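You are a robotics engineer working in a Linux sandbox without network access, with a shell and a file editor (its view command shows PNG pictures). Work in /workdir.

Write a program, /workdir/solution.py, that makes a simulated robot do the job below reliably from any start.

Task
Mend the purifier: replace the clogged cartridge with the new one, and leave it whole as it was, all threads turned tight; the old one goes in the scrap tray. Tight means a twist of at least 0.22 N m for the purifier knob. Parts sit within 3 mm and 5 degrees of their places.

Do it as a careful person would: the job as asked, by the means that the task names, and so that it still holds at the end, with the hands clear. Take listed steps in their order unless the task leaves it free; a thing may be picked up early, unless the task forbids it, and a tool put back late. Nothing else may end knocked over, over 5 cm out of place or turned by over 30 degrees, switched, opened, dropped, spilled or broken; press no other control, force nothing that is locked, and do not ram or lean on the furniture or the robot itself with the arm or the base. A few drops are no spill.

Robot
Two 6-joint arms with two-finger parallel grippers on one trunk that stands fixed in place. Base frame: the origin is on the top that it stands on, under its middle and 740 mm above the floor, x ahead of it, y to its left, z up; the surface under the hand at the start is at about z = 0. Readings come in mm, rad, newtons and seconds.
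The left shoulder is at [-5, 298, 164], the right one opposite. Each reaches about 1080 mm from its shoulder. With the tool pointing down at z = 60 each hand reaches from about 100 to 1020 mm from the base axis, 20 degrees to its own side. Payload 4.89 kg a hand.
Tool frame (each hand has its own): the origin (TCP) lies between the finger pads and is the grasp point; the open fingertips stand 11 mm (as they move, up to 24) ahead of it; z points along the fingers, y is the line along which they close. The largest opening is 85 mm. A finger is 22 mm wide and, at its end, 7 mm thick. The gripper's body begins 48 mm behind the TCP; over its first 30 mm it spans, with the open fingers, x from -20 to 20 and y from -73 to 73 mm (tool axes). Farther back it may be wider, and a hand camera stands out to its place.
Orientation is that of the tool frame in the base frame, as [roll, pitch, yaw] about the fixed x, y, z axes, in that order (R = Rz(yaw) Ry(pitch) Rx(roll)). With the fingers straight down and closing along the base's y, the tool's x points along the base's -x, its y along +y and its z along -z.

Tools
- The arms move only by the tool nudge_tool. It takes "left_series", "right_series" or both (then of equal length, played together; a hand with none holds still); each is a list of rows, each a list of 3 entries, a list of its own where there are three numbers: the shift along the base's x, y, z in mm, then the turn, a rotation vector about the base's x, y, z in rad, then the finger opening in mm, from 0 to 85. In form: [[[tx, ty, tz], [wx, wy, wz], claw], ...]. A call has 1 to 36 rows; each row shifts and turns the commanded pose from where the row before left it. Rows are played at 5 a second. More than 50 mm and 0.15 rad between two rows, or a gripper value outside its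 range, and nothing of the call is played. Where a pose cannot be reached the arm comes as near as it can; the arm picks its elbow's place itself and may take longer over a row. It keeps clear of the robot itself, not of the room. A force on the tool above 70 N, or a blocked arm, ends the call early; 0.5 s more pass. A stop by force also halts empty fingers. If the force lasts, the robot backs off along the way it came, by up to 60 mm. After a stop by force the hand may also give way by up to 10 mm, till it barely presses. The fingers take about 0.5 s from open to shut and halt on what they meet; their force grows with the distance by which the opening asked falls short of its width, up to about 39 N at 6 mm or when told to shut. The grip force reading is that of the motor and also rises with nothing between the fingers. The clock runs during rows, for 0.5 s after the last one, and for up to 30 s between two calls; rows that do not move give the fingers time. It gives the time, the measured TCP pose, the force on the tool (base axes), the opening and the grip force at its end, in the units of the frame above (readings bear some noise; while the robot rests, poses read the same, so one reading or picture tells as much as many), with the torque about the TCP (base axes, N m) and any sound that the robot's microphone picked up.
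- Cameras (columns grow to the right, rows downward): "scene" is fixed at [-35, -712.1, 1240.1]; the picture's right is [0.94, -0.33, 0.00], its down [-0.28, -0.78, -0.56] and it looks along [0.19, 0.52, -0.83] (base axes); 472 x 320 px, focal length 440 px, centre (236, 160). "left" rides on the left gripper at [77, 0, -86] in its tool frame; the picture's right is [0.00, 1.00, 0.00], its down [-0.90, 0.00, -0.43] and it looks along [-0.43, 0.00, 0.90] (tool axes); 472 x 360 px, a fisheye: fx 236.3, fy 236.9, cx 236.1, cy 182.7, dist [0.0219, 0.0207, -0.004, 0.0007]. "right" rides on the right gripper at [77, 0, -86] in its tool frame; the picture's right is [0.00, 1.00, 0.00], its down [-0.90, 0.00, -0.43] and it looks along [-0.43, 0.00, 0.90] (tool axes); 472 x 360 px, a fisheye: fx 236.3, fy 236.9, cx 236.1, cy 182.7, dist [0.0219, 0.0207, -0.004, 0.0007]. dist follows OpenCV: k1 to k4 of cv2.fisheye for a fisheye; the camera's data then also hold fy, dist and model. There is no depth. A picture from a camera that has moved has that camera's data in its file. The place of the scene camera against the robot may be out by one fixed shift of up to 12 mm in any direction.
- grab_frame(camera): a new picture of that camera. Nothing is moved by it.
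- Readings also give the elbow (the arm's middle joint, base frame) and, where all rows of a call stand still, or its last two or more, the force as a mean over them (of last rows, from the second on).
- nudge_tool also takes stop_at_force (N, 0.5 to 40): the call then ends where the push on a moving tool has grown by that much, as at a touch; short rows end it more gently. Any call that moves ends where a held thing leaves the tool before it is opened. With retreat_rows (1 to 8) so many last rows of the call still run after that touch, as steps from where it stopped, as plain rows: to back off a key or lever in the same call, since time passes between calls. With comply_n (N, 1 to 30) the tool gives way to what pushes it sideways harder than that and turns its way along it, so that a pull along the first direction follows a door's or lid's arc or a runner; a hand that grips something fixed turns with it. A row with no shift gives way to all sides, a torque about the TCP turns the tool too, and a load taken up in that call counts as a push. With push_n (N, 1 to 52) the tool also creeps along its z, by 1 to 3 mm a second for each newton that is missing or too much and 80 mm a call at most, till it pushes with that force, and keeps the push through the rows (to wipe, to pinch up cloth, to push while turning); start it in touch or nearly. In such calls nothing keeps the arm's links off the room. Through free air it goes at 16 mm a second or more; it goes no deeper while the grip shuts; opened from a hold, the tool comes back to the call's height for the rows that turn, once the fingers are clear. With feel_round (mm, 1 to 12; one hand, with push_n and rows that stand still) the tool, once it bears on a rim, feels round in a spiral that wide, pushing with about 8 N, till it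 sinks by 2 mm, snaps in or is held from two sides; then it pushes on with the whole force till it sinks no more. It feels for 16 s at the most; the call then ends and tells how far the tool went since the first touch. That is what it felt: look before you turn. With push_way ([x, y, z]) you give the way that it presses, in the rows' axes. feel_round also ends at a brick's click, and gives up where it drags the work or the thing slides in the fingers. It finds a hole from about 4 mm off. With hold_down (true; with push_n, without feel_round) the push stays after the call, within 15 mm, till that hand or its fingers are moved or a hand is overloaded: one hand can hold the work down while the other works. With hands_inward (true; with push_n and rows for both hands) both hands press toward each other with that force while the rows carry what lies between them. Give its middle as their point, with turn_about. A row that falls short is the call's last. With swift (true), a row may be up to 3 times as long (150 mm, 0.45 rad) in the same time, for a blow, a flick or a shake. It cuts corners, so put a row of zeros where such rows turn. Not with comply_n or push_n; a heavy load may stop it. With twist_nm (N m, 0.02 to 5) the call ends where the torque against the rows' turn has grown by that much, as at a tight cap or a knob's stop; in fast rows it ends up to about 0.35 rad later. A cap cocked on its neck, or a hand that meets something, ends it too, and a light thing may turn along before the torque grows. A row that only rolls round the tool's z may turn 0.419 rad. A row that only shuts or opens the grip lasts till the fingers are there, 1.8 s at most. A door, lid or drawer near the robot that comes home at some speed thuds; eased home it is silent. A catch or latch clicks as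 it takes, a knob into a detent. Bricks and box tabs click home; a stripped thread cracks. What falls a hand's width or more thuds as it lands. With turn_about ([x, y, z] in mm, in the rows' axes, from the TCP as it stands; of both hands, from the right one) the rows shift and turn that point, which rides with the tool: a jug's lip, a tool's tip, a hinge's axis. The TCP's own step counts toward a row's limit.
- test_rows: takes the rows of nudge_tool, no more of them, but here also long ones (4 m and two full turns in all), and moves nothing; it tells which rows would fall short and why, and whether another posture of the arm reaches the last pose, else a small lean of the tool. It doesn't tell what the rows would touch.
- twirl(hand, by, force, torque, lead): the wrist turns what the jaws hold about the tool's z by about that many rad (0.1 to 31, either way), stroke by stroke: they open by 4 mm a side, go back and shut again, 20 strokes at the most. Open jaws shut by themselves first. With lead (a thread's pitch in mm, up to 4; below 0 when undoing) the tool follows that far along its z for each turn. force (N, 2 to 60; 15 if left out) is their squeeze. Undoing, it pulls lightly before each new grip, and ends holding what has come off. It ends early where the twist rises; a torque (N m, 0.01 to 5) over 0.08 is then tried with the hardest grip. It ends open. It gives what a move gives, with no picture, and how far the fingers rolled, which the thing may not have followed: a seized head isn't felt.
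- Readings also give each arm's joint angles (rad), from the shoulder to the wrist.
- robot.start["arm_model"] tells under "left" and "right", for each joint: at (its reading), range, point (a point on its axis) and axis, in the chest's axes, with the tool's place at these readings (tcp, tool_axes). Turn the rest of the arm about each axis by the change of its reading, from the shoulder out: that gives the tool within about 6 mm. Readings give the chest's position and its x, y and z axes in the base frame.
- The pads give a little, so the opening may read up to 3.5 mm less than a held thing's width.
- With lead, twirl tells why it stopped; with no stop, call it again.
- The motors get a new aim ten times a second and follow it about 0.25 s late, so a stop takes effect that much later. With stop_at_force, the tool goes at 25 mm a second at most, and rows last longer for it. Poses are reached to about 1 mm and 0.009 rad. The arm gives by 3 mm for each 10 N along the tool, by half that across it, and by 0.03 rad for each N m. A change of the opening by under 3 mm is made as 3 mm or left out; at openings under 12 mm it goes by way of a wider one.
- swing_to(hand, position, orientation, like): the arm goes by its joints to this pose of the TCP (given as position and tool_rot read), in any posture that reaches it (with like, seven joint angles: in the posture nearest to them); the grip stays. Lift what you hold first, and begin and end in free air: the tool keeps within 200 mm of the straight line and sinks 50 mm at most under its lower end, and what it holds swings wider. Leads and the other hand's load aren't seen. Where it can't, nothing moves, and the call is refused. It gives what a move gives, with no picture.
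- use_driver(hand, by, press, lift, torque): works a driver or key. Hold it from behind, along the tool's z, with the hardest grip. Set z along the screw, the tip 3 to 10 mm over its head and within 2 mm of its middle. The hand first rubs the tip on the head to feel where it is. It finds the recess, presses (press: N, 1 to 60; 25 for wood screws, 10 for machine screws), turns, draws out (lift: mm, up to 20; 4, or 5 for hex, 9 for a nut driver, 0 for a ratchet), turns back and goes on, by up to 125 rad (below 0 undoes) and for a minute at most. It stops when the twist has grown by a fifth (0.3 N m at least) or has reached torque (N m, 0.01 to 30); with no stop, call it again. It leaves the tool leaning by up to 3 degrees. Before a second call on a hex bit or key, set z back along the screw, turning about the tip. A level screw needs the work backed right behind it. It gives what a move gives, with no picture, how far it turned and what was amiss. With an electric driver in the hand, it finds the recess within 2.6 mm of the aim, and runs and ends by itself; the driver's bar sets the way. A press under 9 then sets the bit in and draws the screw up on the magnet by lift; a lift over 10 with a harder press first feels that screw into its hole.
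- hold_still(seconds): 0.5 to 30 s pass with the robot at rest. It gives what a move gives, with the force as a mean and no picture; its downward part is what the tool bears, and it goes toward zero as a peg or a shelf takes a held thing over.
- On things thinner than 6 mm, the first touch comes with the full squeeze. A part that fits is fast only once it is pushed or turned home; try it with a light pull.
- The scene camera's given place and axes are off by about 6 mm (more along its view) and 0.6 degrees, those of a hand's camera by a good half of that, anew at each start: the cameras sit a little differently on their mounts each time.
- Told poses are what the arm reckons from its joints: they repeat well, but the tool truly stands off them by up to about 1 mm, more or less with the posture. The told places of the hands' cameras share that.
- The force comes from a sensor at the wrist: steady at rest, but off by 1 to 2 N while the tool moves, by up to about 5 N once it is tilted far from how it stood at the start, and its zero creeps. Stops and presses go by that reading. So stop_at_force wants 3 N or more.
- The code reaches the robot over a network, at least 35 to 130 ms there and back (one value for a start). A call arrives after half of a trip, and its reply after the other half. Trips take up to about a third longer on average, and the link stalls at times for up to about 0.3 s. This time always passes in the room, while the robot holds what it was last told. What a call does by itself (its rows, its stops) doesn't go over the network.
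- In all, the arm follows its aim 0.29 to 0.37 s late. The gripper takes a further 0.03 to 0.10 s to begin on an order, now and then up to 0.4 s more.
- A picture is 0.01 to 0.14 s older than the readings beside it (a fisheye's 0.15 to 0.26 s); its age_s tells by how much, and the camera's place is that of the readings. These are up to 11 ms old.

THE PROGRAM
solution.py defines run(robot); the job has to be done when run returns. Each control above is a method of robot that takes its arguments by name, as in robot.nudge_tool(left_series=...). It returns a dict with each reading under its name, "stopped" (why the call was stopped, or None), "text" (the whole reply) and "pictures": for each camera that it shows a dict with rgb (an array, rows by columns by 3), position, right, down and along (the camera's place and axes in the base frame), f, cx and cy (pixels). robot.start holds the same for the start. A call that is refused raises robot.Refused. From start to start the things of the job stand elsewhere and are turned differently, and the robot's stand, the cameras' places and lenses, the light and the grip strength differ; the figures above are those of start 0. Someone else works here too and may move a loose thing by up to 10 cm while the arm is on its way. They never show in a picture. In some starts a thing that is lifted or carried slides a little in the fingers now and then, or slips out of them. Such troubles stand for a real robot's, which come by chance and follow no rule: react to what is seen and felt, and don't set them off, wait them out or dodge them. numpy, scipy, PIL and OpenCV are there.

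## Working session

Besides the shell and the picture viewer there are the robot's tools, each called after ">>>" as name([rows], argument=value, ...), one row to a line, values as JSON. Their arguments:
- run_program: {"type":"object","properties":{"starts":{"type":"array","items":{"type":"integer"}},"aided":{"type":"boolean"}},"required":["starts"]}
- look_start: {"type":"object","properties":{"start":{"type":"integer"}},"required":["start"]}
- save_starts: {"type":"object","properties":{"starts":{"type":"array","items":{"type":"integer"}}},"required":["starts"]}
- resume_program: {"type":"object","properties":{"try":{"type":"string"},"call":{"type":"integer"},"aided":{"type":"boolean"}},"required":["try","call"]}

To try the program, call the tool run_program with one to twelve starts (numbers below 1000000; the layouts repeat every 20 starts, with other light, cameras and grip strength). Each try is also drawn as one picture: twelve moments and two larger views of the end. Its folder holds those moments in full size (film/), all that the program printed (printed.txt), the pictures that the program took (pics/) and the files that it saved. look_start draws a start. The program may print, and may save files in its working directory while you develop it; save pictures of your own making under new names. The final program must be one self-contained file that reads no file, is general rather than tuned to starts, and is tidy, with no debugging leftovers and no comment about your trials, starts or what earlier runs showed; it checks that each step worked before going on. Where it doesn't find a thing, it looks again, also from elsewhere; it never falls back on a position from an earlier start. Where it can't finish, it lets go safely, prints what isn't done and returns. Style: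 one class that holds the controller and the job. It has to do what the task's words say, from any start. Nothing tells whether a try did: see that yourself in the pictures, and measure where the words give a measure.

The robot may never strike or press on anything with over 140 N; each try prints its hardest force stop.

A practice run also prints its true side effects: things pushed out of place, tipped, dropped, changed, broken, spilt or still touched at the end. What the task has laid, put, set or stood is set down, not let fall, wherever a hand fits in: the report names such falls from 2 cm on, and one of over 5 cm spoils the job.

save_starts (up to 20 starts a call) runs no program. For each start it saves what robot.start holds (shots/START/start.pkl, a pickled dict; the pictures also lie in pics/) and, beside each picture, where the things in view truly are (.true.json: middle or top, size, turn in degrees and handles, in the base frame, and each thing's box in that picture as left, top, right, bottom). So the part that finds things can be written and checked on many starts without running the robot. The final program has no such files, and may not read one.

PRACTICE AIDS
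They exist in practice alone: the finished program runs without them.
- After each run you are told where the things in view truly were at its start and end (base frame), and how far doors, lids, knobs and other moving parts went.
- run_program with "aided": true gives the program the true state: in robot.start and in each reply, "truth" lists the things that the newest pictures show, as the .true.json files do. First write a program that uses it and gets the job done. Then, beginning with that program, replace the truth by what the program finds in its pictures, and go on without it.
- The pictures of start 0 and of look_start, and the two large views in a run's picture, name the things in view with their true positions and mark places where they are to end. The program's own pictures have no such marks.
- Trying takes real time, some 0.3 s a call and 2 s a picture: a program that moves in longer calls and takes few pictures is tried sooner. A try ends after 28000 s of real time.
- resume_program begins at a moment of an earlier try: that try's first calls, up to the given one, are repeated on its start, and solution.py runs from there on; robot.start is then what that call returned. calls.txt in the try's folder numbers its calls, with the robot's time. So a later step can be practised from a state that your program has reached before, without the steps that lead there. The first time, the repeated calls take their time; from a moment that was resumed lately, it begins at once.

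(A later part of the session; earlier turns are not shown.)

```bash
cd /workdir && ls && ls dev dev/src && wc -l dev/src/*.py && cat dev/build.sh && cat dev/src/a_head.py dev/src/b_arms.py
```

```text
dev
pics
runs
shots
solution.py
start0
dev:
build.sh
cam.py
colours.py
evald.py
explib.py
hook.py
mont.py
off.py
src

dev/src:
a_head.py
b_arms.py
c_vision.py
d_finding.py
e_maps.py
f_handling.py
g_job.py
y_run.py
   67 dev/src/a_head.py
  141 dev/src/b_arms.py
  187 dev/src/c_vision.py
  149 dev/src/d_finding.py
  106 dev/src/e_maps.py
  142 dev/src/f_handling.py
  148 dev/src/g_job.py
    4 dev/src/y_run.py
  944 total
#!/bin/bash
# usage: build.sh [dev [extra.py]]
cd /workdir
cat dev/src/[a-y]_*.py > solution.py
if [ "$1" = dev ]; then cat dev/hook.py >> solution.py; [ -n "$2" ] && cat "$2" >> solution.py; fi
python3 -m py_compile solution.py && rm -rf __pycache__ && wc -l solution.py
"""Replace the cartridge of a counter-top water purifier.

One hand undoes the knob, sets knob and housing aside, takes the clogged cartridge to the scrap
tray, fits the new one and closes the purifier again, while the other arm waits out of the way.
Everything is found with the hand camera, by fitting the outlines of the known shapes. A part that
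slips from the fingers is looked for, stood up and taken again.

Lengths are in mm and angles in rad. A stance of the hand is [x, y, z, yaw, pitch]; the pose of a
part is its middle and the axis toward its top.
"""
from types import SimpleNamespace as Record

import cv2
import numpy as np
from scipy.spatial.transform import Rotation

X, Y, Z = np.eye(3)
RISE = np.array([0.0, 0.0, 1.0, 0.0, 0.0])
STILL = [0.0, 0.0, 0.0]
SIDES = {'left': 1, 'right': -1}

# The loose parts. A shape is a stack of circles (height over the part's middle, radius) in the
# part's colour, and core is the half length of what lies between two shapes; seat is the height of
# the part's middle in the purifier; hold is where the TCP takes it, over its middle.
CAPS = [[(41, 20.2), (47.5, 20.7)], [(-47.5, 20.7), (-41, 20.2)]]
PARTS = {
    'knob': Record(radius=18, height=20, seat=142, hold=15, colour='dark', core=0,
                   shapes=[[(-10, 16.3), (3.7, 18.2), (10, 12.6)]]),
    'housing': Record(radius=29, height=108, seat=78, hold=38, colour='blue', core=0,
                      shapes=[[(-54, 28.8), (50.7, 28.8), (54, 25.9)]]),
    'clogged cartridge': Record(radius=21, height=95, seat=71.5, hold=38, colour='olive', core=41, shapes=CAPS),
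    'new cartridge': Record(radius=21, height=95, seat=71.5, hold=38, colour='green', core=41, shapes=CAPS),
}
KNOB, HOUSING, OLD, NEW = PARTS

ROD_TOP = 141
PITCH = 1.25
TWIST = 0.38
TRAY = Record(half=np.array([75, 65]), rim=30, floor=4)
LEAFLET = Record(half=210, depth=193, height=265)
WOOD = np.array([200.0, 170.0, 120.0])

# Upright columns (x, y, radius, top) round what is in the way. The purifier's are given from its
# axis, with x toward the spout: foot, collar, rod, lugs, valve block and spout.
PURIFIER = ([(0, 0, 63, 24), (0, 0, 37, 35), (0, 0, 4, ROD_TOP), (0, 72, 11, 8), (0, -72, 11, 8),
             (70, 0, 14, 28), (88, 0, 14, 28), (82, 25, 10, 22)]
            + [(92 + 1.5 * i, -7.5 * i, 6, 153) for i in range(11)])
MAST = [(-10, 0, 60, 90), (-25, 0, 30, 900), (35, 15, 34, 118), (35, -15, 34, 118)]

# The cells of the table's maps.
CELL = 4.0
GRID = np.stack(np.meshgrid(np.arange(-300, 1000, CELL), np.arange(-800, 800, CELL), indexing='ij'), axis=-1)


class PurifierJob:
    def __init__(self, robot):
        self.robot = robot
        self.state = robot.start
        self.hand = 'left'
        self.claw = 85.0
        chest, axes = np.array(self.state['chest position']), np.array(self.state['chest axes'])
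        self.bases = {hand: (chest + self.state['arm_model'][hand]['point'][0] @ axes)[:2] for hand in SIDES}
        self.mount = np.zeros(6)
        self.table = np.zeros(GRID.shape[:2], bool)
        self.centre = self.spout = self.tray = self.leaflet = self.held = None
        self.poses = {}

    # ------------------------------------------------------------------ geometry

    @staticmethod
    def turn(vector):
        return cv2.Rodrigues(np.asarray(vector, float))[0]

    @staticmethod
    def wrap(angle):
        return (angle + np.pi) % (2 * np.pi) - np.pi

    @staticmethod
    def level(angle):
        return np.array([np.cos(angle), np.sin(angle), 0.0])

    @staticmethod
    def apart(first, second):
        """The distance between two places, seen from above."""
        return np.linalg.norm(first[..., :2] - second[..., :2], axis=-1)

    @staticmethod
    def ring(axis, count):
        """Unit vectors evenly round an axis."""
        first = np.cross(axis, Y if abs(axis[1]) < 0.8 else X)
        first /= np.linalg.norm(first)
        angles = np.arange(count)[:, None] * 2 * np.pi / count
        return np.cos(angles) * first + np.sin(angles) * np.cross(axis, first)

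    def orientation(self, stance):
        return self.turn(stance[3] * Z) @ self.turn(stance[4] * Y) @ np.diag([-1.0, 1.0, -1.0])

    def heading(self, wrist):
        """The direction of the arm's plane when the wrist is over this place."""
        x, y = wrist[:2] - self.bases[self.hand]
        return np.arctan2(y, x) + SIDES[self.hand] * np.arcsin(134 / max(np.hypot(x, y), 134))

    def posture(self, stance):
        """The middles of the wrist's three housings in a stance, and whether the arm can take it."""
        forward = self.orientation(stance)[:, 2]
        wrist = stance[:3] - 242 * forward
        heading = self.heading(wrist)
        side = self.level(heading + np.pi / 2)
        link = np.cross(forward, side)
        bend = wrist - 100 * link / np.linalg.norm(link)
        out = (bend[:2] - self.bases[self.hand]) @ self.level(heading)[:2]
        possible = out > 20 and 150 < np.hypot(out, bend[2] - 164) < 805 and abs(stance[3] - heading) < 2.85 - abs(stance[4]) / 2
        return np.array([wrist, bend, bend + 127 * SIDES[self.hand] * side]), possible

    @staticmethod
    def hand_boxes(opening):
        """The gripper as boxes in the tool frame (low and high corner); body and camera come last."""
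        half = opening / 2
        tip = np.sqrt(57 ** 2 - (half - 5) ** 2) - 32
        finger = [((-11, half, tip - 20), (11, half + 8, tip)),
                  ((-11, half, tip - 40), (11, half + 14, tip - 20)),
                  ((-18, half - 2, tip - 62), (18, half + 24, tip - 38)),
                  ((-19, min(half, 22), -64), (19, half + 31, min(tip - 52, -44)))]
        mirrored = [((low[0], -high[1], low[2]), (high[0], -low[1], high[2])) for low, high in finger]
        span = 63 + 0.12 * opening
        return finger + mirrored + [((-20, -span, -78), (20, span, -62)),
                                    ((-40, -48, -190), (40, 48, -72)), ((40, -16, -120), (98, 16, -83))]

    @staticmethod
    def box_points(box, spacing):
        sides = [np.linspace(low, high, int((high - low) / spacing) + 2) for low, high in zip(*box)]
        points = np.stack(np.meshgrid(*sides), axis=-1).reshape(-1, 3)
        return points[np.sum((points == box[0]) | (points == box[1]), axis=1) >= 1]

    # ------------------------------------------------------------------ moving the arm

    def reading(self, name):
        return np.array(self.state[f'{self.hand}_{name}'], float)

    def tool(self):
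        """The TCP and the tool's axes."""
        return self.reading('position'), Rotation.from_euler('xyz', self.reading('tool_rot')).as_matrix()

    def stance(self):
        """The hand's stance; its yaw runs on past a half turn, as the wrist does."""
        position, rotation = self.tool()
        joints = self.reading('joint angles')
        rough = SIDES[self.hand] * (joints[6] - joints[0])
        yaw = rough + self.wrap(np.arctan2(-rotation[0, 1], rotation[1, 1]) - rough)
        return np.r_[position, yaw, np.arctan2(rotation[2, 0], -rotation[2, 2])]

    def play(self, moves, **options):
        """Play rows of (shift, turn) and tell why they were stopped, if they were."""
        rows = [[list(map(float, shift)), list(map(float, turn)), float(self.claw)] for shift, turn in moves]
        self.state = self.robot.nudge_tool(**{f'{self.hand}_series': rows}, **options)
        stop = self.state['stopped'] or ''
        if self.held and ('left the tool' in stop or self.reading('grip_width') < 14):
            name, self.held = self.held.name, None
            self.poses.pop(name, None)
            raise RuntimeError(f'the {name} slipped from the fingers')
        return stop

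    def pause(self, rows, **options):
        return self.play([(STILL, STILL)] * rows, **options)

    def grip(self, opening):
        self.claw = min(opening, 85.0)
        self.pause(3)

    def follow(self, stances, step, touch=None):
        """Move through these stances, step mm a row. With touch (N), tell whether the hand met something."""
        path = [self.stance()]
        for goal in stances:
            change = goal - path[-1]
            count = int(max(np.linalg.norm(change[:3]) / step, np.linalg.norm(change[3:]) / 0.12)) + 1
            path.extend(np.linspace(path[-1], goal, count + 1)[1:])
        for first in range(1, len(path), 36):
            position, rotation = self.tool()
            moves = []
            for stance in path[first:first + 36]:
                aim = self.orientation(stance)
                moves.append((stance[:3] - position, Rotation.from_matrix(aim @ rotation.T).as_rotvec()))
                position, rotation = stance[:3], aim
            stop = self.play(moves, **({'stop_at_force': touch} if touch else {}))
            if stop and touch:
                return True
            if stop or np.linalg.norm(self.tool()[0] - position) > 8:
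                raise RuntimeError(f'the arm did not get where it was sent ({stop or "it fell short"})')
        return False

    def settle(self, stance):
        """Make the last small step to a stance, until the readings agree with it."""
        for _ in range(3):
            if np.linalg.norm((self.stance() - stance) * [1, 1, 0.3, 20, 100]) > 0.6:
                self.follow([stance], 10)

    def fold_away(self, hand):
        """Draw an arm up and in, with its shoulder turned back from the table."""
        working, self.hand = self.hand, hand
        start, side = self.stance(), SIDES[hand]
        heading = self.heading(start)
        out = (start[:2] - self.bases[hand]) @ self.level(heading)[:2]
        legs = np.vstack([np.linspace([heading, out, start[2] + 30], [heading, 260, 620], 4),
                          np.linspace([heading, 260, 620], [-0.8 * side, 200, 700], 6)[1:]])
        self.follow([np.r_[self.bases[hand] + (out * self.level(angle) + 134 * self.level(angle - side * np.pi / 2))[:2],
                           height, angle, 0] for angle, out, height in legs], 40)
        self.hand = working
```

```bash
cd /workdir && cat dev/src/c_vision.py dev/src/d_finding.py
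```

```text
    # ------------------------------------------------------------------ cameras

    @staticmethod
    def balanced(picture):
        """A picture's colours, scaled so that the wooden top always looks the same."""
        rgb = picture['rgb'].astype(np.float32)
        red, green, blue = cv2.split(rgb)
        warm = (green > 1.06 * blue) & (red > green) & (green > 0.55 * red) & (green > 60)
        if np.mean(warm & (red < 250)) > 0.02:
            gain = (WOOD / WOOD[1]) / np.median(rgb[warm & (red < 250)] / green[warm & (red < 250), None], axis=0)
            rgb *= (np.clip(gain, 0.65, 1.4) * WOOD[1] / np.median(green[warm])).astype(np.float32)
        rgb[..., 0] = np.where(red < 250, rgb[..., 0], np.maximum(rgb[..., 0], WOOD[0] / WOOD[1] * rgb[..., 1]))
        return rgb

    def make_view(self, picture):
        """A hand camera's picture with its colours sorted and the own fingers masked."""
        left, _, right = np.linalg.svd(np.column_stack([picture[k] for k in ('right', 'down', 'along')]))
        rgb, held = self.balanced(picture), {self.held.name: self.held_pose()} if self.held else {}
        view = Record(lens=picture, origin=np.array(picture['position']), axes=left @ right, rgb=rgb, held=held)
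        red, green, blue = cv2.split(cv2.GaussianBlur(rgb, (0, 0), 0.7))
        bright, dim = np.maximum(np.maximum(red, green), blue), np.minimum(np.minimum(red, green), blue)
        view.shade = {'blue': blue - red, 'green': np.minimum(green - red, green - blue), 'dark': -bright,
                      'olive': green - 1.4 * red}
        view.mask = {
            'blue': (blue > 1.08 * red + 12) & (blue > 1.04 * green + 5),
            'green': (red < 0.92 * green - 3) & (blue < 0.92 * green - 3) & (green - red > 0.58 * (green - blue)),
            'olive': (red < 0.98 * green - 1) & (blue < 0.85 * green - 4) & (green - red < 0.58 * (green - blue)),
            'dark': (bright < 135) & (bright - dim < np.where(bright < 100, 42, 25)),
            'red': (red > 2.1 * green + 10) & (red > 2.1 * blue + 10),
            'white': (red > 90) & (blue > 0.72 * red) & (blue > 0.8 * green) & (red > 0.8 * blue),
            'wood': (red > 80) & (green > 0.76 * red) & (green < red) & (blue > 0.38 * red) & (blue < 0.8 * green),
        }
        rows, columns = np.indices(rgb.shape[:2])
        blind = (np.hypot(columns - picture['cx'], rows - picture['cy']) > 258).astype(np.uint8)
        position, rotation = self.tool()
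        for box in self.hand_boxes(self.reading('grip_width'))[:-2]:
            pixels = self.project(view, position + self.box_points(box, 10) @ rotation.T)
            cv2.fillConvexPoly(blind, cv2.convexHull(np.round(pixels).astype(np.int32)), 1)
        view.clear = cv2.dilate(blind, np.ones((5, 5), np.uint8)) == 0
        return view

    def camera(self, view, change=np.zeros(6)):
        """The camera's place and axes, with the correction of its mount."""
        mount = self.mount + change
        return view.origin + view.axes @ mount[:3], view.axes @ self.turn(mount[3:])

    @staticmethod
    def distortion(lens, angle):
        return 1 + sum(k * angle ** (2 * i + 2) for i, k in enumerate(lens['dist']))

    def project(self, view, points, change=np.zeros(6)):
        origin, axes = self.camera(view, change)
        local, lens = (points - origin) @ axes, view.lens
        off = np.hypot(local[..., 0], local[..., 1]) + 1e-9
        angle = np.minimum(np.arctan2(off, local[..., 2]), 1.6)
        scale = angle * self.distortion(lens, angle) / off
        return local[..., :2] * scale[..., None] * [lens['f'], lens['fy']] + [lens['cx'], lens['cy']]

    def unproject(self, view, pixels, height):
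        """Where the rays through these pixels meet a level plane."""
        origin, axes = self.camera(view)
        lens = view.lens
        flat = (pixels - np.array([lens['cx'], lens['cy']])) / [lens['f'], lens['fy']]
        off = angle = np.linalg.norm(flat, axis=-1, keepdims=True) + 1e-9
        for _ in range(6):
            angle = off / self.distortion(lens, angle)
        rays = np.concatenate([flat / off * np.sin(angle), np.cos(angle)], axis=-1) @ axes.T
        return origin + rays * (height - origin[2]) / np.minimum(rays[..., 2:], -0.05)

    @staticmethod
    def sample(image, pixels):
        pixels = np.asarray(pixels, np.float32)
        grid = pixels.reshape(-1, 1, 2) if pixels.ndim == 2 else pixels
        values = cv2.remap(image.astype(np.float32, copy=False), grid, None, cv2.INTER_LINEAR)
        return values.reshape(pixels.shape[:-1] + image.shape[2:])

    # ------------------------------------------------------------------ outlines of the parts

    @staticmethod
    def pierces(origin, points, middle, axis, radius, half):
        """Whether the lines of sight to these points pass through a cylinder."""
        start, rays = origin - middle, points - origin
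        rise = rays @ axis + 1e-9
        ends = np.sort((np.array([[-half], [half]]) - start @ axis) / rise, axis=0)
        first, last = np.maximum(ends[0], 0), np.minimum(ends[1], 1)
        start, rays = start - (start @ axis) * axis, rays - rise[:, None] * axis
        nearest = np.clip(-(rays @ start) / (np.sum(rays ** 2, axis=1) + 1e-9), first, last)
        return (first < last) & (np.linalg.norm(start + nearest[:, None] * rays, axis=1) < radius)

    def outline(self, view, name, pose):
        """The points of a part's outline in a view, their pixels and normals, and which are in sight."""
        part, origin = PARTS[name], self.camera(view)[0]
        ring = self.ring(pose.axis, 48)
        sight = (pose.middle - origin) / np.linalg.norm(pose.middle - origin)
        plane = self.ring(sight, 4)[:2].T
        points, normals = [], []
        for shape in part.shapes:
            corners = np.vstack([pose.middle + height * pose.axis + radius * ring for height, radius in shape])
            flat = (corners - origin) @ plane / np.maximum((corners - origin) @ sight, 1)[:, None]
            hull = corners[cv2.convexHull((1000 * flat).astype(np.float32), returnPoints=False)[:, 0]]
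            loop = np.vstack([hull, hull[:1]])
            way = np.r_[0, np.cumsum(np.linalg.norm(np.diff(self.project(view, loop), axis=0), axis=1))]
            stops = np.linspace(0, way[-1], 72, endpoint=False)
            loop = np.column_stack([np.interp(stops, way, loop[:, i]) for i in range(3)])
            pixels = self.project(view, loop)
            normal = (np.roll(pixels, -1, axis=0) - np.roll(pixels, 1, axis=0))[:, ::-1] * [1, -1]
            normal *= np.sign(np.sum(normal * (pixels - pixels.mean(axis=0))))
            points.append(loop)
            normals.append(normal / (np.linalg.norm(normal, axis=1, keepdims=True) + 1e-9))
        points, normals = np.vstack(points), np.vstack(normals)
        seen = self.in_sight(view, name, pose, points)
        return Record(points=points[seen], pixels=self.project(view, points[seen]), normals=normals[seen], share=seen.mean())

    def in_sight(self, view, name, pose, points):
        """Which points of a part are hidden neither by the fingers, the purifier nor any part."""
        solids = [(other.middle, other.axis, PARTS[key].radius + 1, PARTS[key].height / 2 - 1)
                  for key, other in {**self.poses, **view.held}.items()
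                  if key != name and not (name == HOUSING and PARTS[key].core and self.on_rod(other))]
        if PARTS[name].core:
            solids.append((pose.middle, pose.axis, PARTS[name].radius - 1.5, PARTS[name].core))
        if self.centre is not None:
            solids += [(self.centre + 12 * Z, Z, 62, 11), (self.centre + 28 * Z, Z, 37, 9)]
        seen = self.sample(view.clear, self.project(view, points)) > 0.99
        for solid in solids:
            seen &= ~self.pierces(self.camera(view)[0], points, *solid)
        return seen

    def filled(self, view, name, pose):
        """The share of a part's coloured shapes that shows the colour, of what is in sight."""
        ring = self.ring(pose.axis, 12)
        points = np.vstack([pose.middle + height * pose.axis + 0.72 * PARTS[name].radius * ring
                            for shape in PARTS[name].shapes for height in np.linspace(shape[0][0], shape[-1][0], 5)[1:-1]])
        seen = self.in_sight(view, name, pose, points)
        return self.sample(view.mask[PARTS[name].colour], self.project(view, points))[seen].sum() / max(seen.sum(), 1)

    def edges(self, view, name, outline, reach):
        """How far out along each normal the part's colour ends in the picture, and whether it does."""
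        colour = PARTS[name].colour
        steps = np.arange(-reach - 1.5, reach + 1.6, 0.5)
        lines = outline.pixels[:, None] + steps[:, None] * outline.normals[:, None]
        shade = self.sample(view.shade[colour], lines)
        inside = self.sample(view.mask[colour], lines)
        fall = shade[:, :-4] - shade[:, 4:]
        backed = np.maximum(inside[:, :-4], inside[:, 1:-3]) > 0.3
        merit = np.where(backed, 1.0, 0.35) * fall * np.exp(-0.5 * (steps[2:-2] / reach) ** 2)
        best, index = np.clip(merit.argmax(axis=1), 1, fall.shape[1] - 2), np.arange(len(fall))
        before, peak, after = (fall[index, best + i] for i in (-1, 0, 1))
        fine = np.clip(0.25 * (after - before) / np.maximum(2 * peak - before - after, 1e-3), -0.5, 0.5)
        return steps[2:-2][best] + fine, peak > 9

    def agreement(self, view, name, pose):
        """The share of the visible outline that the picture bears out, and the share that is visible."""
        outline = self.outline(view, name, pose)
        if len(outline.points) < 12:
            return 0.0, 0.0
        offset, found = self.edges(view, name, outline, 3)
        inside, outside = (self.sample(view.mask[PARTS[name].colour], outline.pixels + step * outline.normals) for step in (-1.5, 3))
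        return np.mean((found & (np.abs(offset) < 1.5)) * (0.6 + 0.4 * inside) - 0.7 * outside), outline.share

    def fit(self, views, name, pose, shifts, tilts=(), mount=(), reaches=(10, 6, 4, 2.5, 2.5)):
        """Fit a part's pose to the views. Each of shifts, tilts and mount lists the ways in which
        the middle, the axis and the camera's mount are free, scaled to how far they may be off."""
        ways = np.array([np.r_[way, np.zeros(9)] for way in shifts] + [np.r_[STILL, way, np.zeros(6)] for way in tilts]
                        + [np.r_[np.zeros(6), way] for way in mount])
        total = np.zeros(len(ways))
        for reach in reaches:
            system, error = np.eye(len(ways)), -total
            for view in views:
                outline = self.outline(view, name, pose)
                if len(outline.points) < 12:
                    continue
                offset, found = self.edges(view, name, outline, reach)
                slopes = []
                for way in 1e-3 * ways:
                    moved = outline.points + way[:3] + np.cross(way[3:6], outline.points - pose.middle)
                    slopes.append(1e3 * np.sum((self.project(view, moved, way[6:]) - outline.pixels) * outline.normals, axis=1))
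                slopes = np.array(slopes)
                weight = found / (1 + (offset / (0.35 * reach)) ** 2)
                system += (slopes * weight) @ slopes.T
                error = error + (slopes * weight) @ offset
            step = np.linalg.solve(system, error)
            total += step
            change = step @ ways
            pose = Record(middle=pose.middle + change[:3], axis=self.turn(change[3:6]) @ pose.axis)
            self.mount = self.mount + change[6:]
        return pose

    # ------------------------------------------------------------------ finding the parts

    def look(self):
        """Take a picture once the hand is at rest."""
        self.pause(1)
        return self.make_view(self.robot.grab_frame(camera=self.hand)['pictures'][self.hand])

    def seated(self, name):
        return Record(middle=self.centre + PARTS[name].seat * Z, axis=Z)

    def on_rod(self, pose):
        return self.apart(pose.middle, self.centre) < 8 and pose.axis[2] > 0.95

    def refine(self, views, name, pose):
        """Fit a pose within the freedom that its way of resting leaves."""
        if self.on_rod(pose):
            return self.fit(views, name, pose, [0.5 * X, 0.5 * Y, 8 * Z])
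        if abs(pose.axis[2]) > 0.95:
            return self.fit(views, name, pose, [20 * X, 20 * Y])
        return self.fit(views, name, pose, [20 * X, 20 * Y, 2 * Z], [0.4 * Z, 0.05 * np.cross(pose.axis, Z)])

    def guesses(self, view, name):
        """Poses that could account for the patches of a part's colour in a view."""
        part = PARTS[name]
        cap = part.core and part.core + 4
        _, _, patches, pixels = cv2.connectedComponentsWithStats((view.mask[part.colour] & view.clear).astype(np.uint8))
        poses = [Record(middle=self.seated(name).middle + lift * Z, axis=Z) for lift in (0, 11)]
        for pixel in pixels[1:][patches[1:, cv2.CC_STAT_AREA] > 25]:
            for up in (cap,) if cap else np.array([0, 0.15, 0.3]) * part.height:
                place = self.unproject(view, pixel, part.height / 2 + up) - up * Z
                poses.append(Record(middle=place + TRAY.floor * self.in_tray(place) * Z, axis=Z))
            place = self.unproject(view, pixel, part.radius)
            for angle in np.arange(16 if cap else 8) * np.pi / 8:
                poses.append(Record(middle=place - cap * self.level(angle), axis=self.level(angle)))
        return [pose for pose in poses if self.is_open(pose.middle) and self.filled(view, name, pose) > 0.2]

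    def merit(self, view, name, pose):
        """How well a view bears out a pose, from 0 to 1; None where too little of the part is in sight."""
        score, share = self.agreement(view, name, pose)
        return score * min(1.0, 1.4 * self.filled(view, name, pose)) * (0.8 + 0.2 * share) if share > 0.4 else None

    def is_possible(self, name, pose):
        """Whether a part could rest like this: not sunk into the table or the purifier, nor in the air."""
        part = PARTS[name]
        if self.on_rod(pose):
            return -4 < pose.middle[2] - part.seat < 25
        lowest = pose.middle[2] - part.height / 2 * abs(pose.axis[2]) - part.radius * np.hypot(*pose.axis[:2])
        return self.is_open(pose.middle) and (18 if self.apart(pose.middle, self.centre) < 50 + part.radius else -6) < lowest < 45

    def detect(self, views, name):
        """The pose of a part that the views bear out best, if they show the part."""
        best, least = None, 0.3
        for guess in [guess for view in views[-3:] for guess in self.guesses(view, name)]:
            pose = self.refine(views, name, guess)
            merits = [merit for view in views if (merit := self.merit(view, name, pose)) is not None]
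            merit = np.mean(merits or [0]) - 0.15 * (pose.axis[2] < 0.95)
            if merit > least and self.is_possible(name, pose):
                best, least = pose, merit
        return best

    def track(self, view, name):
        """Bring a part's pose up to date; tell whether the view shows it."""
        if name in self.poses:
            pose = self.refine([view], name, self.poses[name])
            merit = self.merit(view, name, pose)
            if merit is None:
                return False
            if merit > 0.35 and self.is_possible(name, pose):
                self.poses[name] = pose
                return True
        pose = self.detect([view], name)
        if pose:
            self.poses[name] = pose
        return pose is not None

    def observe(self):
        """Look, and follow up the parts that may have moved. Gives the view and the parts it shows."""
        view = self.look()
        if self.held:
            self.track_held(view)
        self.table |= self.top_view([view], 'wood', 0) > 0.5
        return view, [name for name in PARTS if not (self.held and self.held.name == name) and self.track(view, name)]

    def held_pose(self, stance=None):
        position, rotation = self.tool() if stance is None else (stance[:3], self.orientation(stance))
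        return Record(middle=position + rotation @ self.held.middle, axis=rotation @ self.held.axis)

    def hold(self, name, pose):
        """Note how a part lies between the fingers, which centre it."""
        position, rotation = self.tool()
        middle, axis = (pose.middle - position) @ rotation * [1, 0, 1], pose.axis @ rotation * [1, 0, 1]
        self.held = Record(name=name, middle=middle, axis=axis / np.linalg.norm(axis))
        self.poses.pop(name, None)

    def track_held(self, view):
        """See whether the held part has slid in the fingers."""
        name, known = self.held.name, self.held_pose()
        ahead, between, forward = self.tool()[1].T
        poses = [self.fit([view], name, Record(middle=known.middle - slide * Z, axis=known.axis),
                          [2 * ahead, 2 * forward, 0.5 * between], [0.03 * between]) for slide in (0, 4, 8)]
        self.hold(name, max(poses, key=lambda pose: self.agreement(view, name, pose)[0]))

    def lookouts(self, first):
        """Stances high over the table from which to search, beginning with those near a place."""
        places = np.array([(x, y) for x in (220, 430) for y in (-330, -110, 110, 300)])
        places = np.vstack([first[:2], places[self.apart(places, first) > 60]])
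        for swing in (0, 1.6, -1.6):
            for place in places[np.argsort(self.apart(places, first))]:
                stance = np.r_[place, 340, self.heading(place) + swing, 0]
                if self.posture(stance)[1]:
                    yield stance

    def search(self, name, near):
        """Look from one place after another until a part is seen."""
        self.poses.pop(name, None)
        for stance in self.lookouts(near):
            self.travel(stance)
            if name in self.observe()[1]:
                return
        raise LookupError(f'the {name} is nowhere to be seen')

    def find_purifier(self):
        """Find the purifier by its housing. Views from all round give its axis and the camera's mount."""
        previous = None
        for stance in self.lookouts(np.array([220.0, -110.0])):
            self.travel(stance)
            view = self.look()
            _, _, patches, pixels = cv2.connectedComponentsWithStats((view.mask['blue'] & view.clear).astype(np.uint8))
            poses = [self.fit([view], HOUSING, Record(middle=self.unproject(view, pixel, PARTS[HOUSING].seat), axis=Z),
                              [20 * X, 20 * Y]) for pixel in pixels[1:][patches[1:, cv2.CC_STAT_AREA] > 150]]
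            pose = max(poses, key=lambda pose: self.merit(view, HOUSING, pose) or 0, default=None)
            if pose and (self.merit(view, HOUSING, pose) or 0) > 0.4:
                if previous and self.apart(previous.middle, pose.middle) < 15:
                    break
                previous = pose
        else:
            raise LookupError('the purifier is nowhere to be seen')
        self.centre = pose.middle * [1, 1, 0]
        self.poses = {name: self.seated(name) for name in (KNOB, HOUSING, OLD)}
        views = []
        for height, swing in ((340, 1.6), (210, 1.6), (210, -1.6), (340, -1.6), (340, 0), (210, 0)):
            self.follow([np.r_[self.centre[:2], height, self.heading(self.centre) + swing, 0]], 45)
            views.append(self.look())
        for _ in range(2):
            pose = self.fit(views, HOUSING, pose, [20 * X, 20 * Y], mount=np.diag([4, 4, 4, 0.008, 0.008, 0.008]))
            self.centre = pose.middle * [1, 1, 0]
            self.poses = {name: self.seated(name) for name in (KNOB, HOUSING, OLD)}
        return views
```

```bash
cd /workdir && cat dev/src/e_maps.py dev/src/f_handling.py
```

```text
    # ------------------------------------------------------------------ maps of the table

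    def top_view(self, views, colour, height):
        """Where on a level plane any of the views shows a colour."""
        points = np.dstack([GRID, np.full(GRID.shape[:2], height)])
        return np.max([self.sample(view.mask[colour] & view.clear, self.project(view, points)) for view in views], axis=0)

    def match(self, picture, boxes, angles):
        """The place and turn at which rectangles (low corner, high corner, weight) best fit a top view."""
        steps = np.arange(-56, 57) * CELL
        offsets = np.stack(np.meshgrid(steps, steps, indexing='ij'), axis=-1)
        best = Record(score=-np.inf)
        for angle in angles:
            axes = self.turn(angle * Z)[:2, :2]
            areas = [(np.all((offsets @ axes > low) & (offsets @ axes < high), axis=-1), weight) for low, high, weight in boxes]
            scores = cv2.filter2D(picture, -1, sum(weight * area / area.sum() for area, weight in areas))
            if scores.max() > best.score:
                best = Record(score=scores.max(), place=GRID.reshape(-1, 2)[scores.argmax()], axes=axes)
        return best

    def find_tray(self, views):
        red = self.top_view(views, 'red', TRAY.rim / 2) - self.top_view(views, 'wood', TRAY.rim / 2)
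        tray = self.match(red, [(-TRAY.half, TRAY.half, 1)], np.radians(np.arange(0, 180, 6)))
        if tray.score > 0.4:
            self.tray = tray
        return tray.score > 0.4

    def find_leaflet(self, views):
        """The leaflet faces the robot: paper behind its foot, bare table in front."""
        paper = self.top_view(views, 'white', 0) - self.top_view(views, 'wood', 0)
        leaflet = self.match(paper, [((0, -LEAFLET.half), (50, LEAFLET.half), 1), ((-30, -LEAFLET.half), (0, LEAFLET.half), -1)],
                             np.radians(np.arange(-45, 46, 3)))
        if leaflet.score > 0.9:
            self.leaflet = leaflet

    def find_spout(self, views):
        """The spout rises from the white block that stands out from the purifier's foot."""
        def white(angle):
            points = self.centre + 22 * Z + np.arange(72, 96, 4)[:, None] * self.level(angle)
            return sum(self.sample(view.mask['white'] & view.clear, self.project(view, points)).sum() for view in views)
        self.spout = max(np.radians(np.arange(0, 360, 3)),
                         key=lambda angle: white(angle - 0.06) + white(angle + 0.06) - white(angle - 0.4) - white(angle + 0.4))

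    def in_tray(self, place, margin=0):
        return bool(self.tray) and np.all(np.abs((place[:2] - self.tray.place) @ self.tray.axes) < TRAY.half - margin)

    def is_open(self, place):
        """Whether a part could be here, rather than in the robot's feet or behind the pictures on the leaflet."""
        if self.leaflet:
            depth, along = (place[:2] - self.leaflet.place) @ self.leaflet.axes
            if depth > 0 and abs(along) < LEAFLET.half + 0.6 * depth:
                return False
        feet = np.array([MAST[0][:2], *self.bases.values()])
        return self.apart(feet, place).min() > 75 and self.apart(place, self.centre) < 600

    def columns(self, without):
        """All that stands on the table, as upright columns (x, y, radius, top)."""
        columns = list(MAST)
        for hand, base in self.bases.items():
            columns.append((*base, 75, 225))
            if hand != self.hand:
                angle = SIDES[hand] * (self.state[f'{hand}_joint angles'][0] + np.pi / 2)
                columns.append((*(base + 140 * self.level(-angle)[:2]), 85, 900))
        if self.spout is not None:
            axes = self.turn(self.spout * Z)[:2, :2]
            columns += [(*(self.centre[:2] + axes @ (x, y)), radius, top) for x, y, radius, top in PURIFIER]
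        if self.tray:
            rim = [corner * TRAY.half for along in np.linspace(-1, 1, 26) for side in (-1, 1)
                   for corner in (np.array([along, side]), np.array([side, along]))]
            columns += [(*(self.tray.place + self.tray.axes @ point), 3, TRAY.rim) for point in rim]
        if self.leaflet:
            columns += [(*(self.leaflet.place + self.leaflet.axes @ (depth, along)), 12, LEAFLET.height * (depth + 12) / LEAFLET.depth)
                        for depth in range(8, LEAFLET.depth, 16) for along in range(-LEAFLET.half, LEAFLET.half + 1, 15)]
        for name, pose in self.poses.items():
            part, lean = PARTS[name], np.hypot(*pose.axis[:2])
            if name != without:
                reach = max(part.height / 2 - 0.7 * part.radius * lean, 0)
                for x, y, z in pose.middle + np.linspace(-reach, reach, 7)[:, None] * pose.axis:
                    columns.append((x, y, part.radius, z + part.radius * lean))
        return columns

    def terrain(self, margin, without=None):
        """The height of what stands on each cell, with a margin round it."""
        heights = np.zeros(GRID.shape[:2], np.float32)
        for x, y, radius, top in sorted(self.columns(without), key=lambda column: column[3]):
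            row, column = np.round(16 * ([x, y] - GRID[0, 0]) / CELL).astype(int)
            cv2.circle(heights, (int(column), int(row)), int(16 * (radius + margin) / CELL), float(top + margin), -1, shift=4)
        return heights

    @staticmethod
    def lookup(grid, points):
        cells = np.clip(np.round((points[..., :2] - GRID[0, 0]) / CELL).astype(int), 0, np.array(grid.shape) - 1)
        return grid[cells[..., 0], cells[..., 1]]

    def free_spot(self, name):
        """A patch of bare table, near the purifier, with room round it for the hand."""
        terrain = self.terrain(0)

        def room(free):
            return CELL * cv2.distanceTransform(free.astype(np.uint8), cv2.DIST_L2, 5)
        bare = cv2.morphologyEx(self.table.astype(np.uint8), cv2.MORPH_CLOSE, np.ones((3, 3), np.uint8)) > 0
        merit = (np.minimum(room(bare & (terrain == 0)), PARTS[name].radius + 55) + 0.6 * np.minimum(room(terrain < 60), 115)
                 - 0.15 * self.apart(GRID, self.centre))
        out = self.apart(GRID, self.bases[self.hand])
        return GRID.reshape(-1, 2)[np.where((out > 280) & (out < 780) & (GRID[..., 0] > 120), merit, -np.inf).argmax()]

    # ------------------------------------------------------------------ ways over the table

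    def hand_points(self, opening):
        """Points all over the gripper and what it holds, in the tool frame."""
        points = [self.box_points(box, 14) for box in self.hand_boxes(opening)]
        if self.held:
            part, ring = PARTS[self.held.name], self.ring(self.held.axis, 12)
            points += [self.held.middle + along * part.height * self.held.axis + out * part.radius * ring
                       for along in np.linspace(-0.5, 0.5, 7) for out in (0.5, 1)]
        return np.vstack(points)

    def headroom(self, terrain, stance, points):
        """How far the hand and the wrist could sink from a stance before they meet the terrain."""
        ball = 55 * np.array([X, -X, Y, -Y, -Z])
        points = np.vstack([stance[:3] + points @ self.orientation(stance).T, *(self.posture(stance)[0][:, None] + ball)])
        return np.min(points[:, 2] - self.lookup(terrain, points))

    def route(self, corners, terrain, points):
        """The stances along straight legs, at heights that clear the terrain, and the cost of that way.
        A held part is kept low; the empty hand stays over all that can stand on the table."""
        path = [corners[0]]
        for goal in corners[1:]:
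            count = int(max(self.apart(goal, path[-1]) / 20, np.abs(goal - path[-1])[3:].max() / 0.11)) + 1
            path.extend(np.linspace(path[-1], goal, count + 1)[1:])
        path = np.array(path)
        lowest = np.array([stance[2] - self.headroom(terrain, stance, points) + 11 for stance in path])
        lowest[[0, -1]] = np.maximum(lowest, path[:, 2])[[0, -1]]
        if not self.held:
            lowest = np.maximum(lowest, np.maximum(path[:, 2], 140))
        way = np.r_[0, np.cumsum(self.apart(path[1:], path[:-1]) + 1)]
        heights = np.max(lowest - 2.0 * np.maximum(np.abs(way[:, None] - way) - 12, 0), axis=1)
        path[:, 2] = np.minimum(heights, 380)
        awkward = sum(not self.posture(stance)[1] for stance in path)
        return path, np.gradient(way) @ (heights + 40) + 60 * np.abs(np.diff(heights)).sum() + 1e5 * awkward

    def travel(self, goal):
        """Go to a stance, round or over whatever is in the way."""
        start, terrain, points = self.stance(), self.terrain(16), self.hand_points(self.reading('grip_width'))
        length = self.apart(start, goal)
        aside = np.r_[np.cross(goal[:3] - start[:3], Z) / max(length, 1), 0, 0]
        ways = [[start, goal]] + [[start, start + along * (goal - start) + off * aside, goal] for along in (0.25, 0.5, 0.75)
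                                  for off in (40, -40, 80, -80, 130, -130) if abs(off) < 0.6 * length]
        path = min((self.route(way, terrain, points) for way in ways), key=lambda route: route[1])[0]
        self.follow([*path, goal], 26 if self.held else 45)

    # ------------------------------------------------------------------ taking and setting down

    def yaws(self):
        """The hand's yaws, beginning with the one it has at the purifier, so that parts keep their turn."""
        return self.heading(self.centre) + np.array(sorted(range(-12, 13), key=abs)) * np.pi / 12

    def choose_grip(self, name):
        """The stance and the opening with which a part is best taken."""
        part, pose = PARTS[name], self.poses[name]
        for margin, play in ((14, 26), (8, 20), (3, 12)):
            terrain, opening = self.terrain(margin, without=name), min(2 * part.radius + play, 85)
            if self.on_rod(pose):
                terrain *= 0
            points = self.hand_points(opening)
            for yaw in self.yaws():
                stance = np.r_[pose.middle + part.hold * Z, yaw, 0]
                if self.posture(stance)[1] and self.headroom(terrain, stance, points) > 0:
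                    return stance, opening
        raise RuntimeError(f'the hand cannot get at the {name}')

    def back(self, stance, distance):
        """A stance drawn back along the tool."""
        return stance - np.r_[distance * self.orientation(stance)[:, 2], 0, 0]

    def approach(self, name):
        """Bring the open hand over a part until a look from there agrees with the planned grip."""
        for _ in range(6):
            if name not in self.poses:
                self.search(name, self.stance())
            planned = self.poses[name]
            stance, opening = self.choose_grip(name)
            self.grip(opening)
            self.travel(self.back(stance, max(65, 140 - stance[2])))
            if name not in self.observe()[1]:
                del self.poses[name]
            elif self.apart(planned.middle, self.poses[name].middle) < 6:
                return stance + np.r_[self.poses[name].middle - planned.middle, 0, 0]
        raise RuntimeError(f'the {name} is not where it seemed to be')

    def reach_for(self, name):
        """Put the open fingers round a part."""
        stance, planned = self.approach(name), self.poses[name]
        self.follow([self.back(stance, 50)], 25)
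        if self.follow([stance], 5, touch=7):
            raise RuntimeError(f'the fingers met something on the way to the {name}')
        if not self.track(self.look(), name) or self.apart(planned.middle, self.poses[name].middle) > 8:
            raise RuntimeError(f'the {name} is no longer between the fingers')
        self.settle(stance + np.r_[(self.poses[name].middle - planned.middle) * [1, 1, 0], 0, 0])

    def take(self, name):
        """Pick a part up; from the purifier, it is unscrewed or drawn off the rod."""
        part = PARTS[name]
        self.reach_for(name)
        pose = self.poses[name]
        offset = pose.middle - self.tool()[0]
        if name == KNOB and self.on_rod(pose):
            self.unscrew()
        self.grip(0)
        if abs(self.reading('grip_width') - 2 * part.radius + 1) > 4:
            raise RuntimeError(f'the fingers did not close on the {name}')
        self.hold(name, Record(middle=self.tool()[0] + offset, axis=pose.axis))
        foot = self.held_pose().middle[2] - part.height / 2
        self.follow([self.stance() + RISE * (max(ROD_TOP - foot, 0) + 14 if self.on_rod(pose) else 12)], 12)
        self.observe()

    def stance_for(self, place, yaw):
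        """The stance that holds the part upright with its middle at a place."""
        stance = np.r_[STILL, yaw, np.arctan2(self.held.axis[0], -self.held.axis[2])]
        return stance + np.r_[place - self.held_pose(stance).middle, 0, 0]

    def let_go(self):
        """Open the fingers and draw back; the part's pose is then checked by eye."""
        name, pose = self.held.name, self.held_pose()
        self.held = None
        self.poses[name] = pose
        self.grip(2 * PARTS[name].radius + 20)
        self.follow([self.back(self.stance(), 70)], 20)
        if name not in self.observe()[1]:
            del self.poses[name]
            raise RuntimeError(f'the {name} did not stay where it was put')

    def set_down(self, spot, floor=0):
        """Stand the held part on a spot, lowering it until the table bears it."""
        name = self.held.name
        place = np.r_[spot, floor + PARTS[name].height / 2]
        terrain, points = self.terrain(10), self.hand_points(2 * PARTS[name].radius + 20)
        stance = max([self.stance_for(place, yaw) for yaw in self.yaws()],
                     key=lambda stance: (self.posture(stance)[1], min(self.headroom(terrain, stance + 3 * RISE, points), 0)))
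        self.travel(stance + 14 * RISE)
        self.observe()
        stance = self.stance_for(place, stance[3])
        if not self.follow([stance + 8 * RISE, stance - 14 * RISE], 3, touch=4):
            raise RuntimeError(f'the {name} did not come to rest')
        if self.stance()[2] > stance[2] + 6:
            raise RuntimeError(f'something is in the way of the {name}')
        self.let_go()
```

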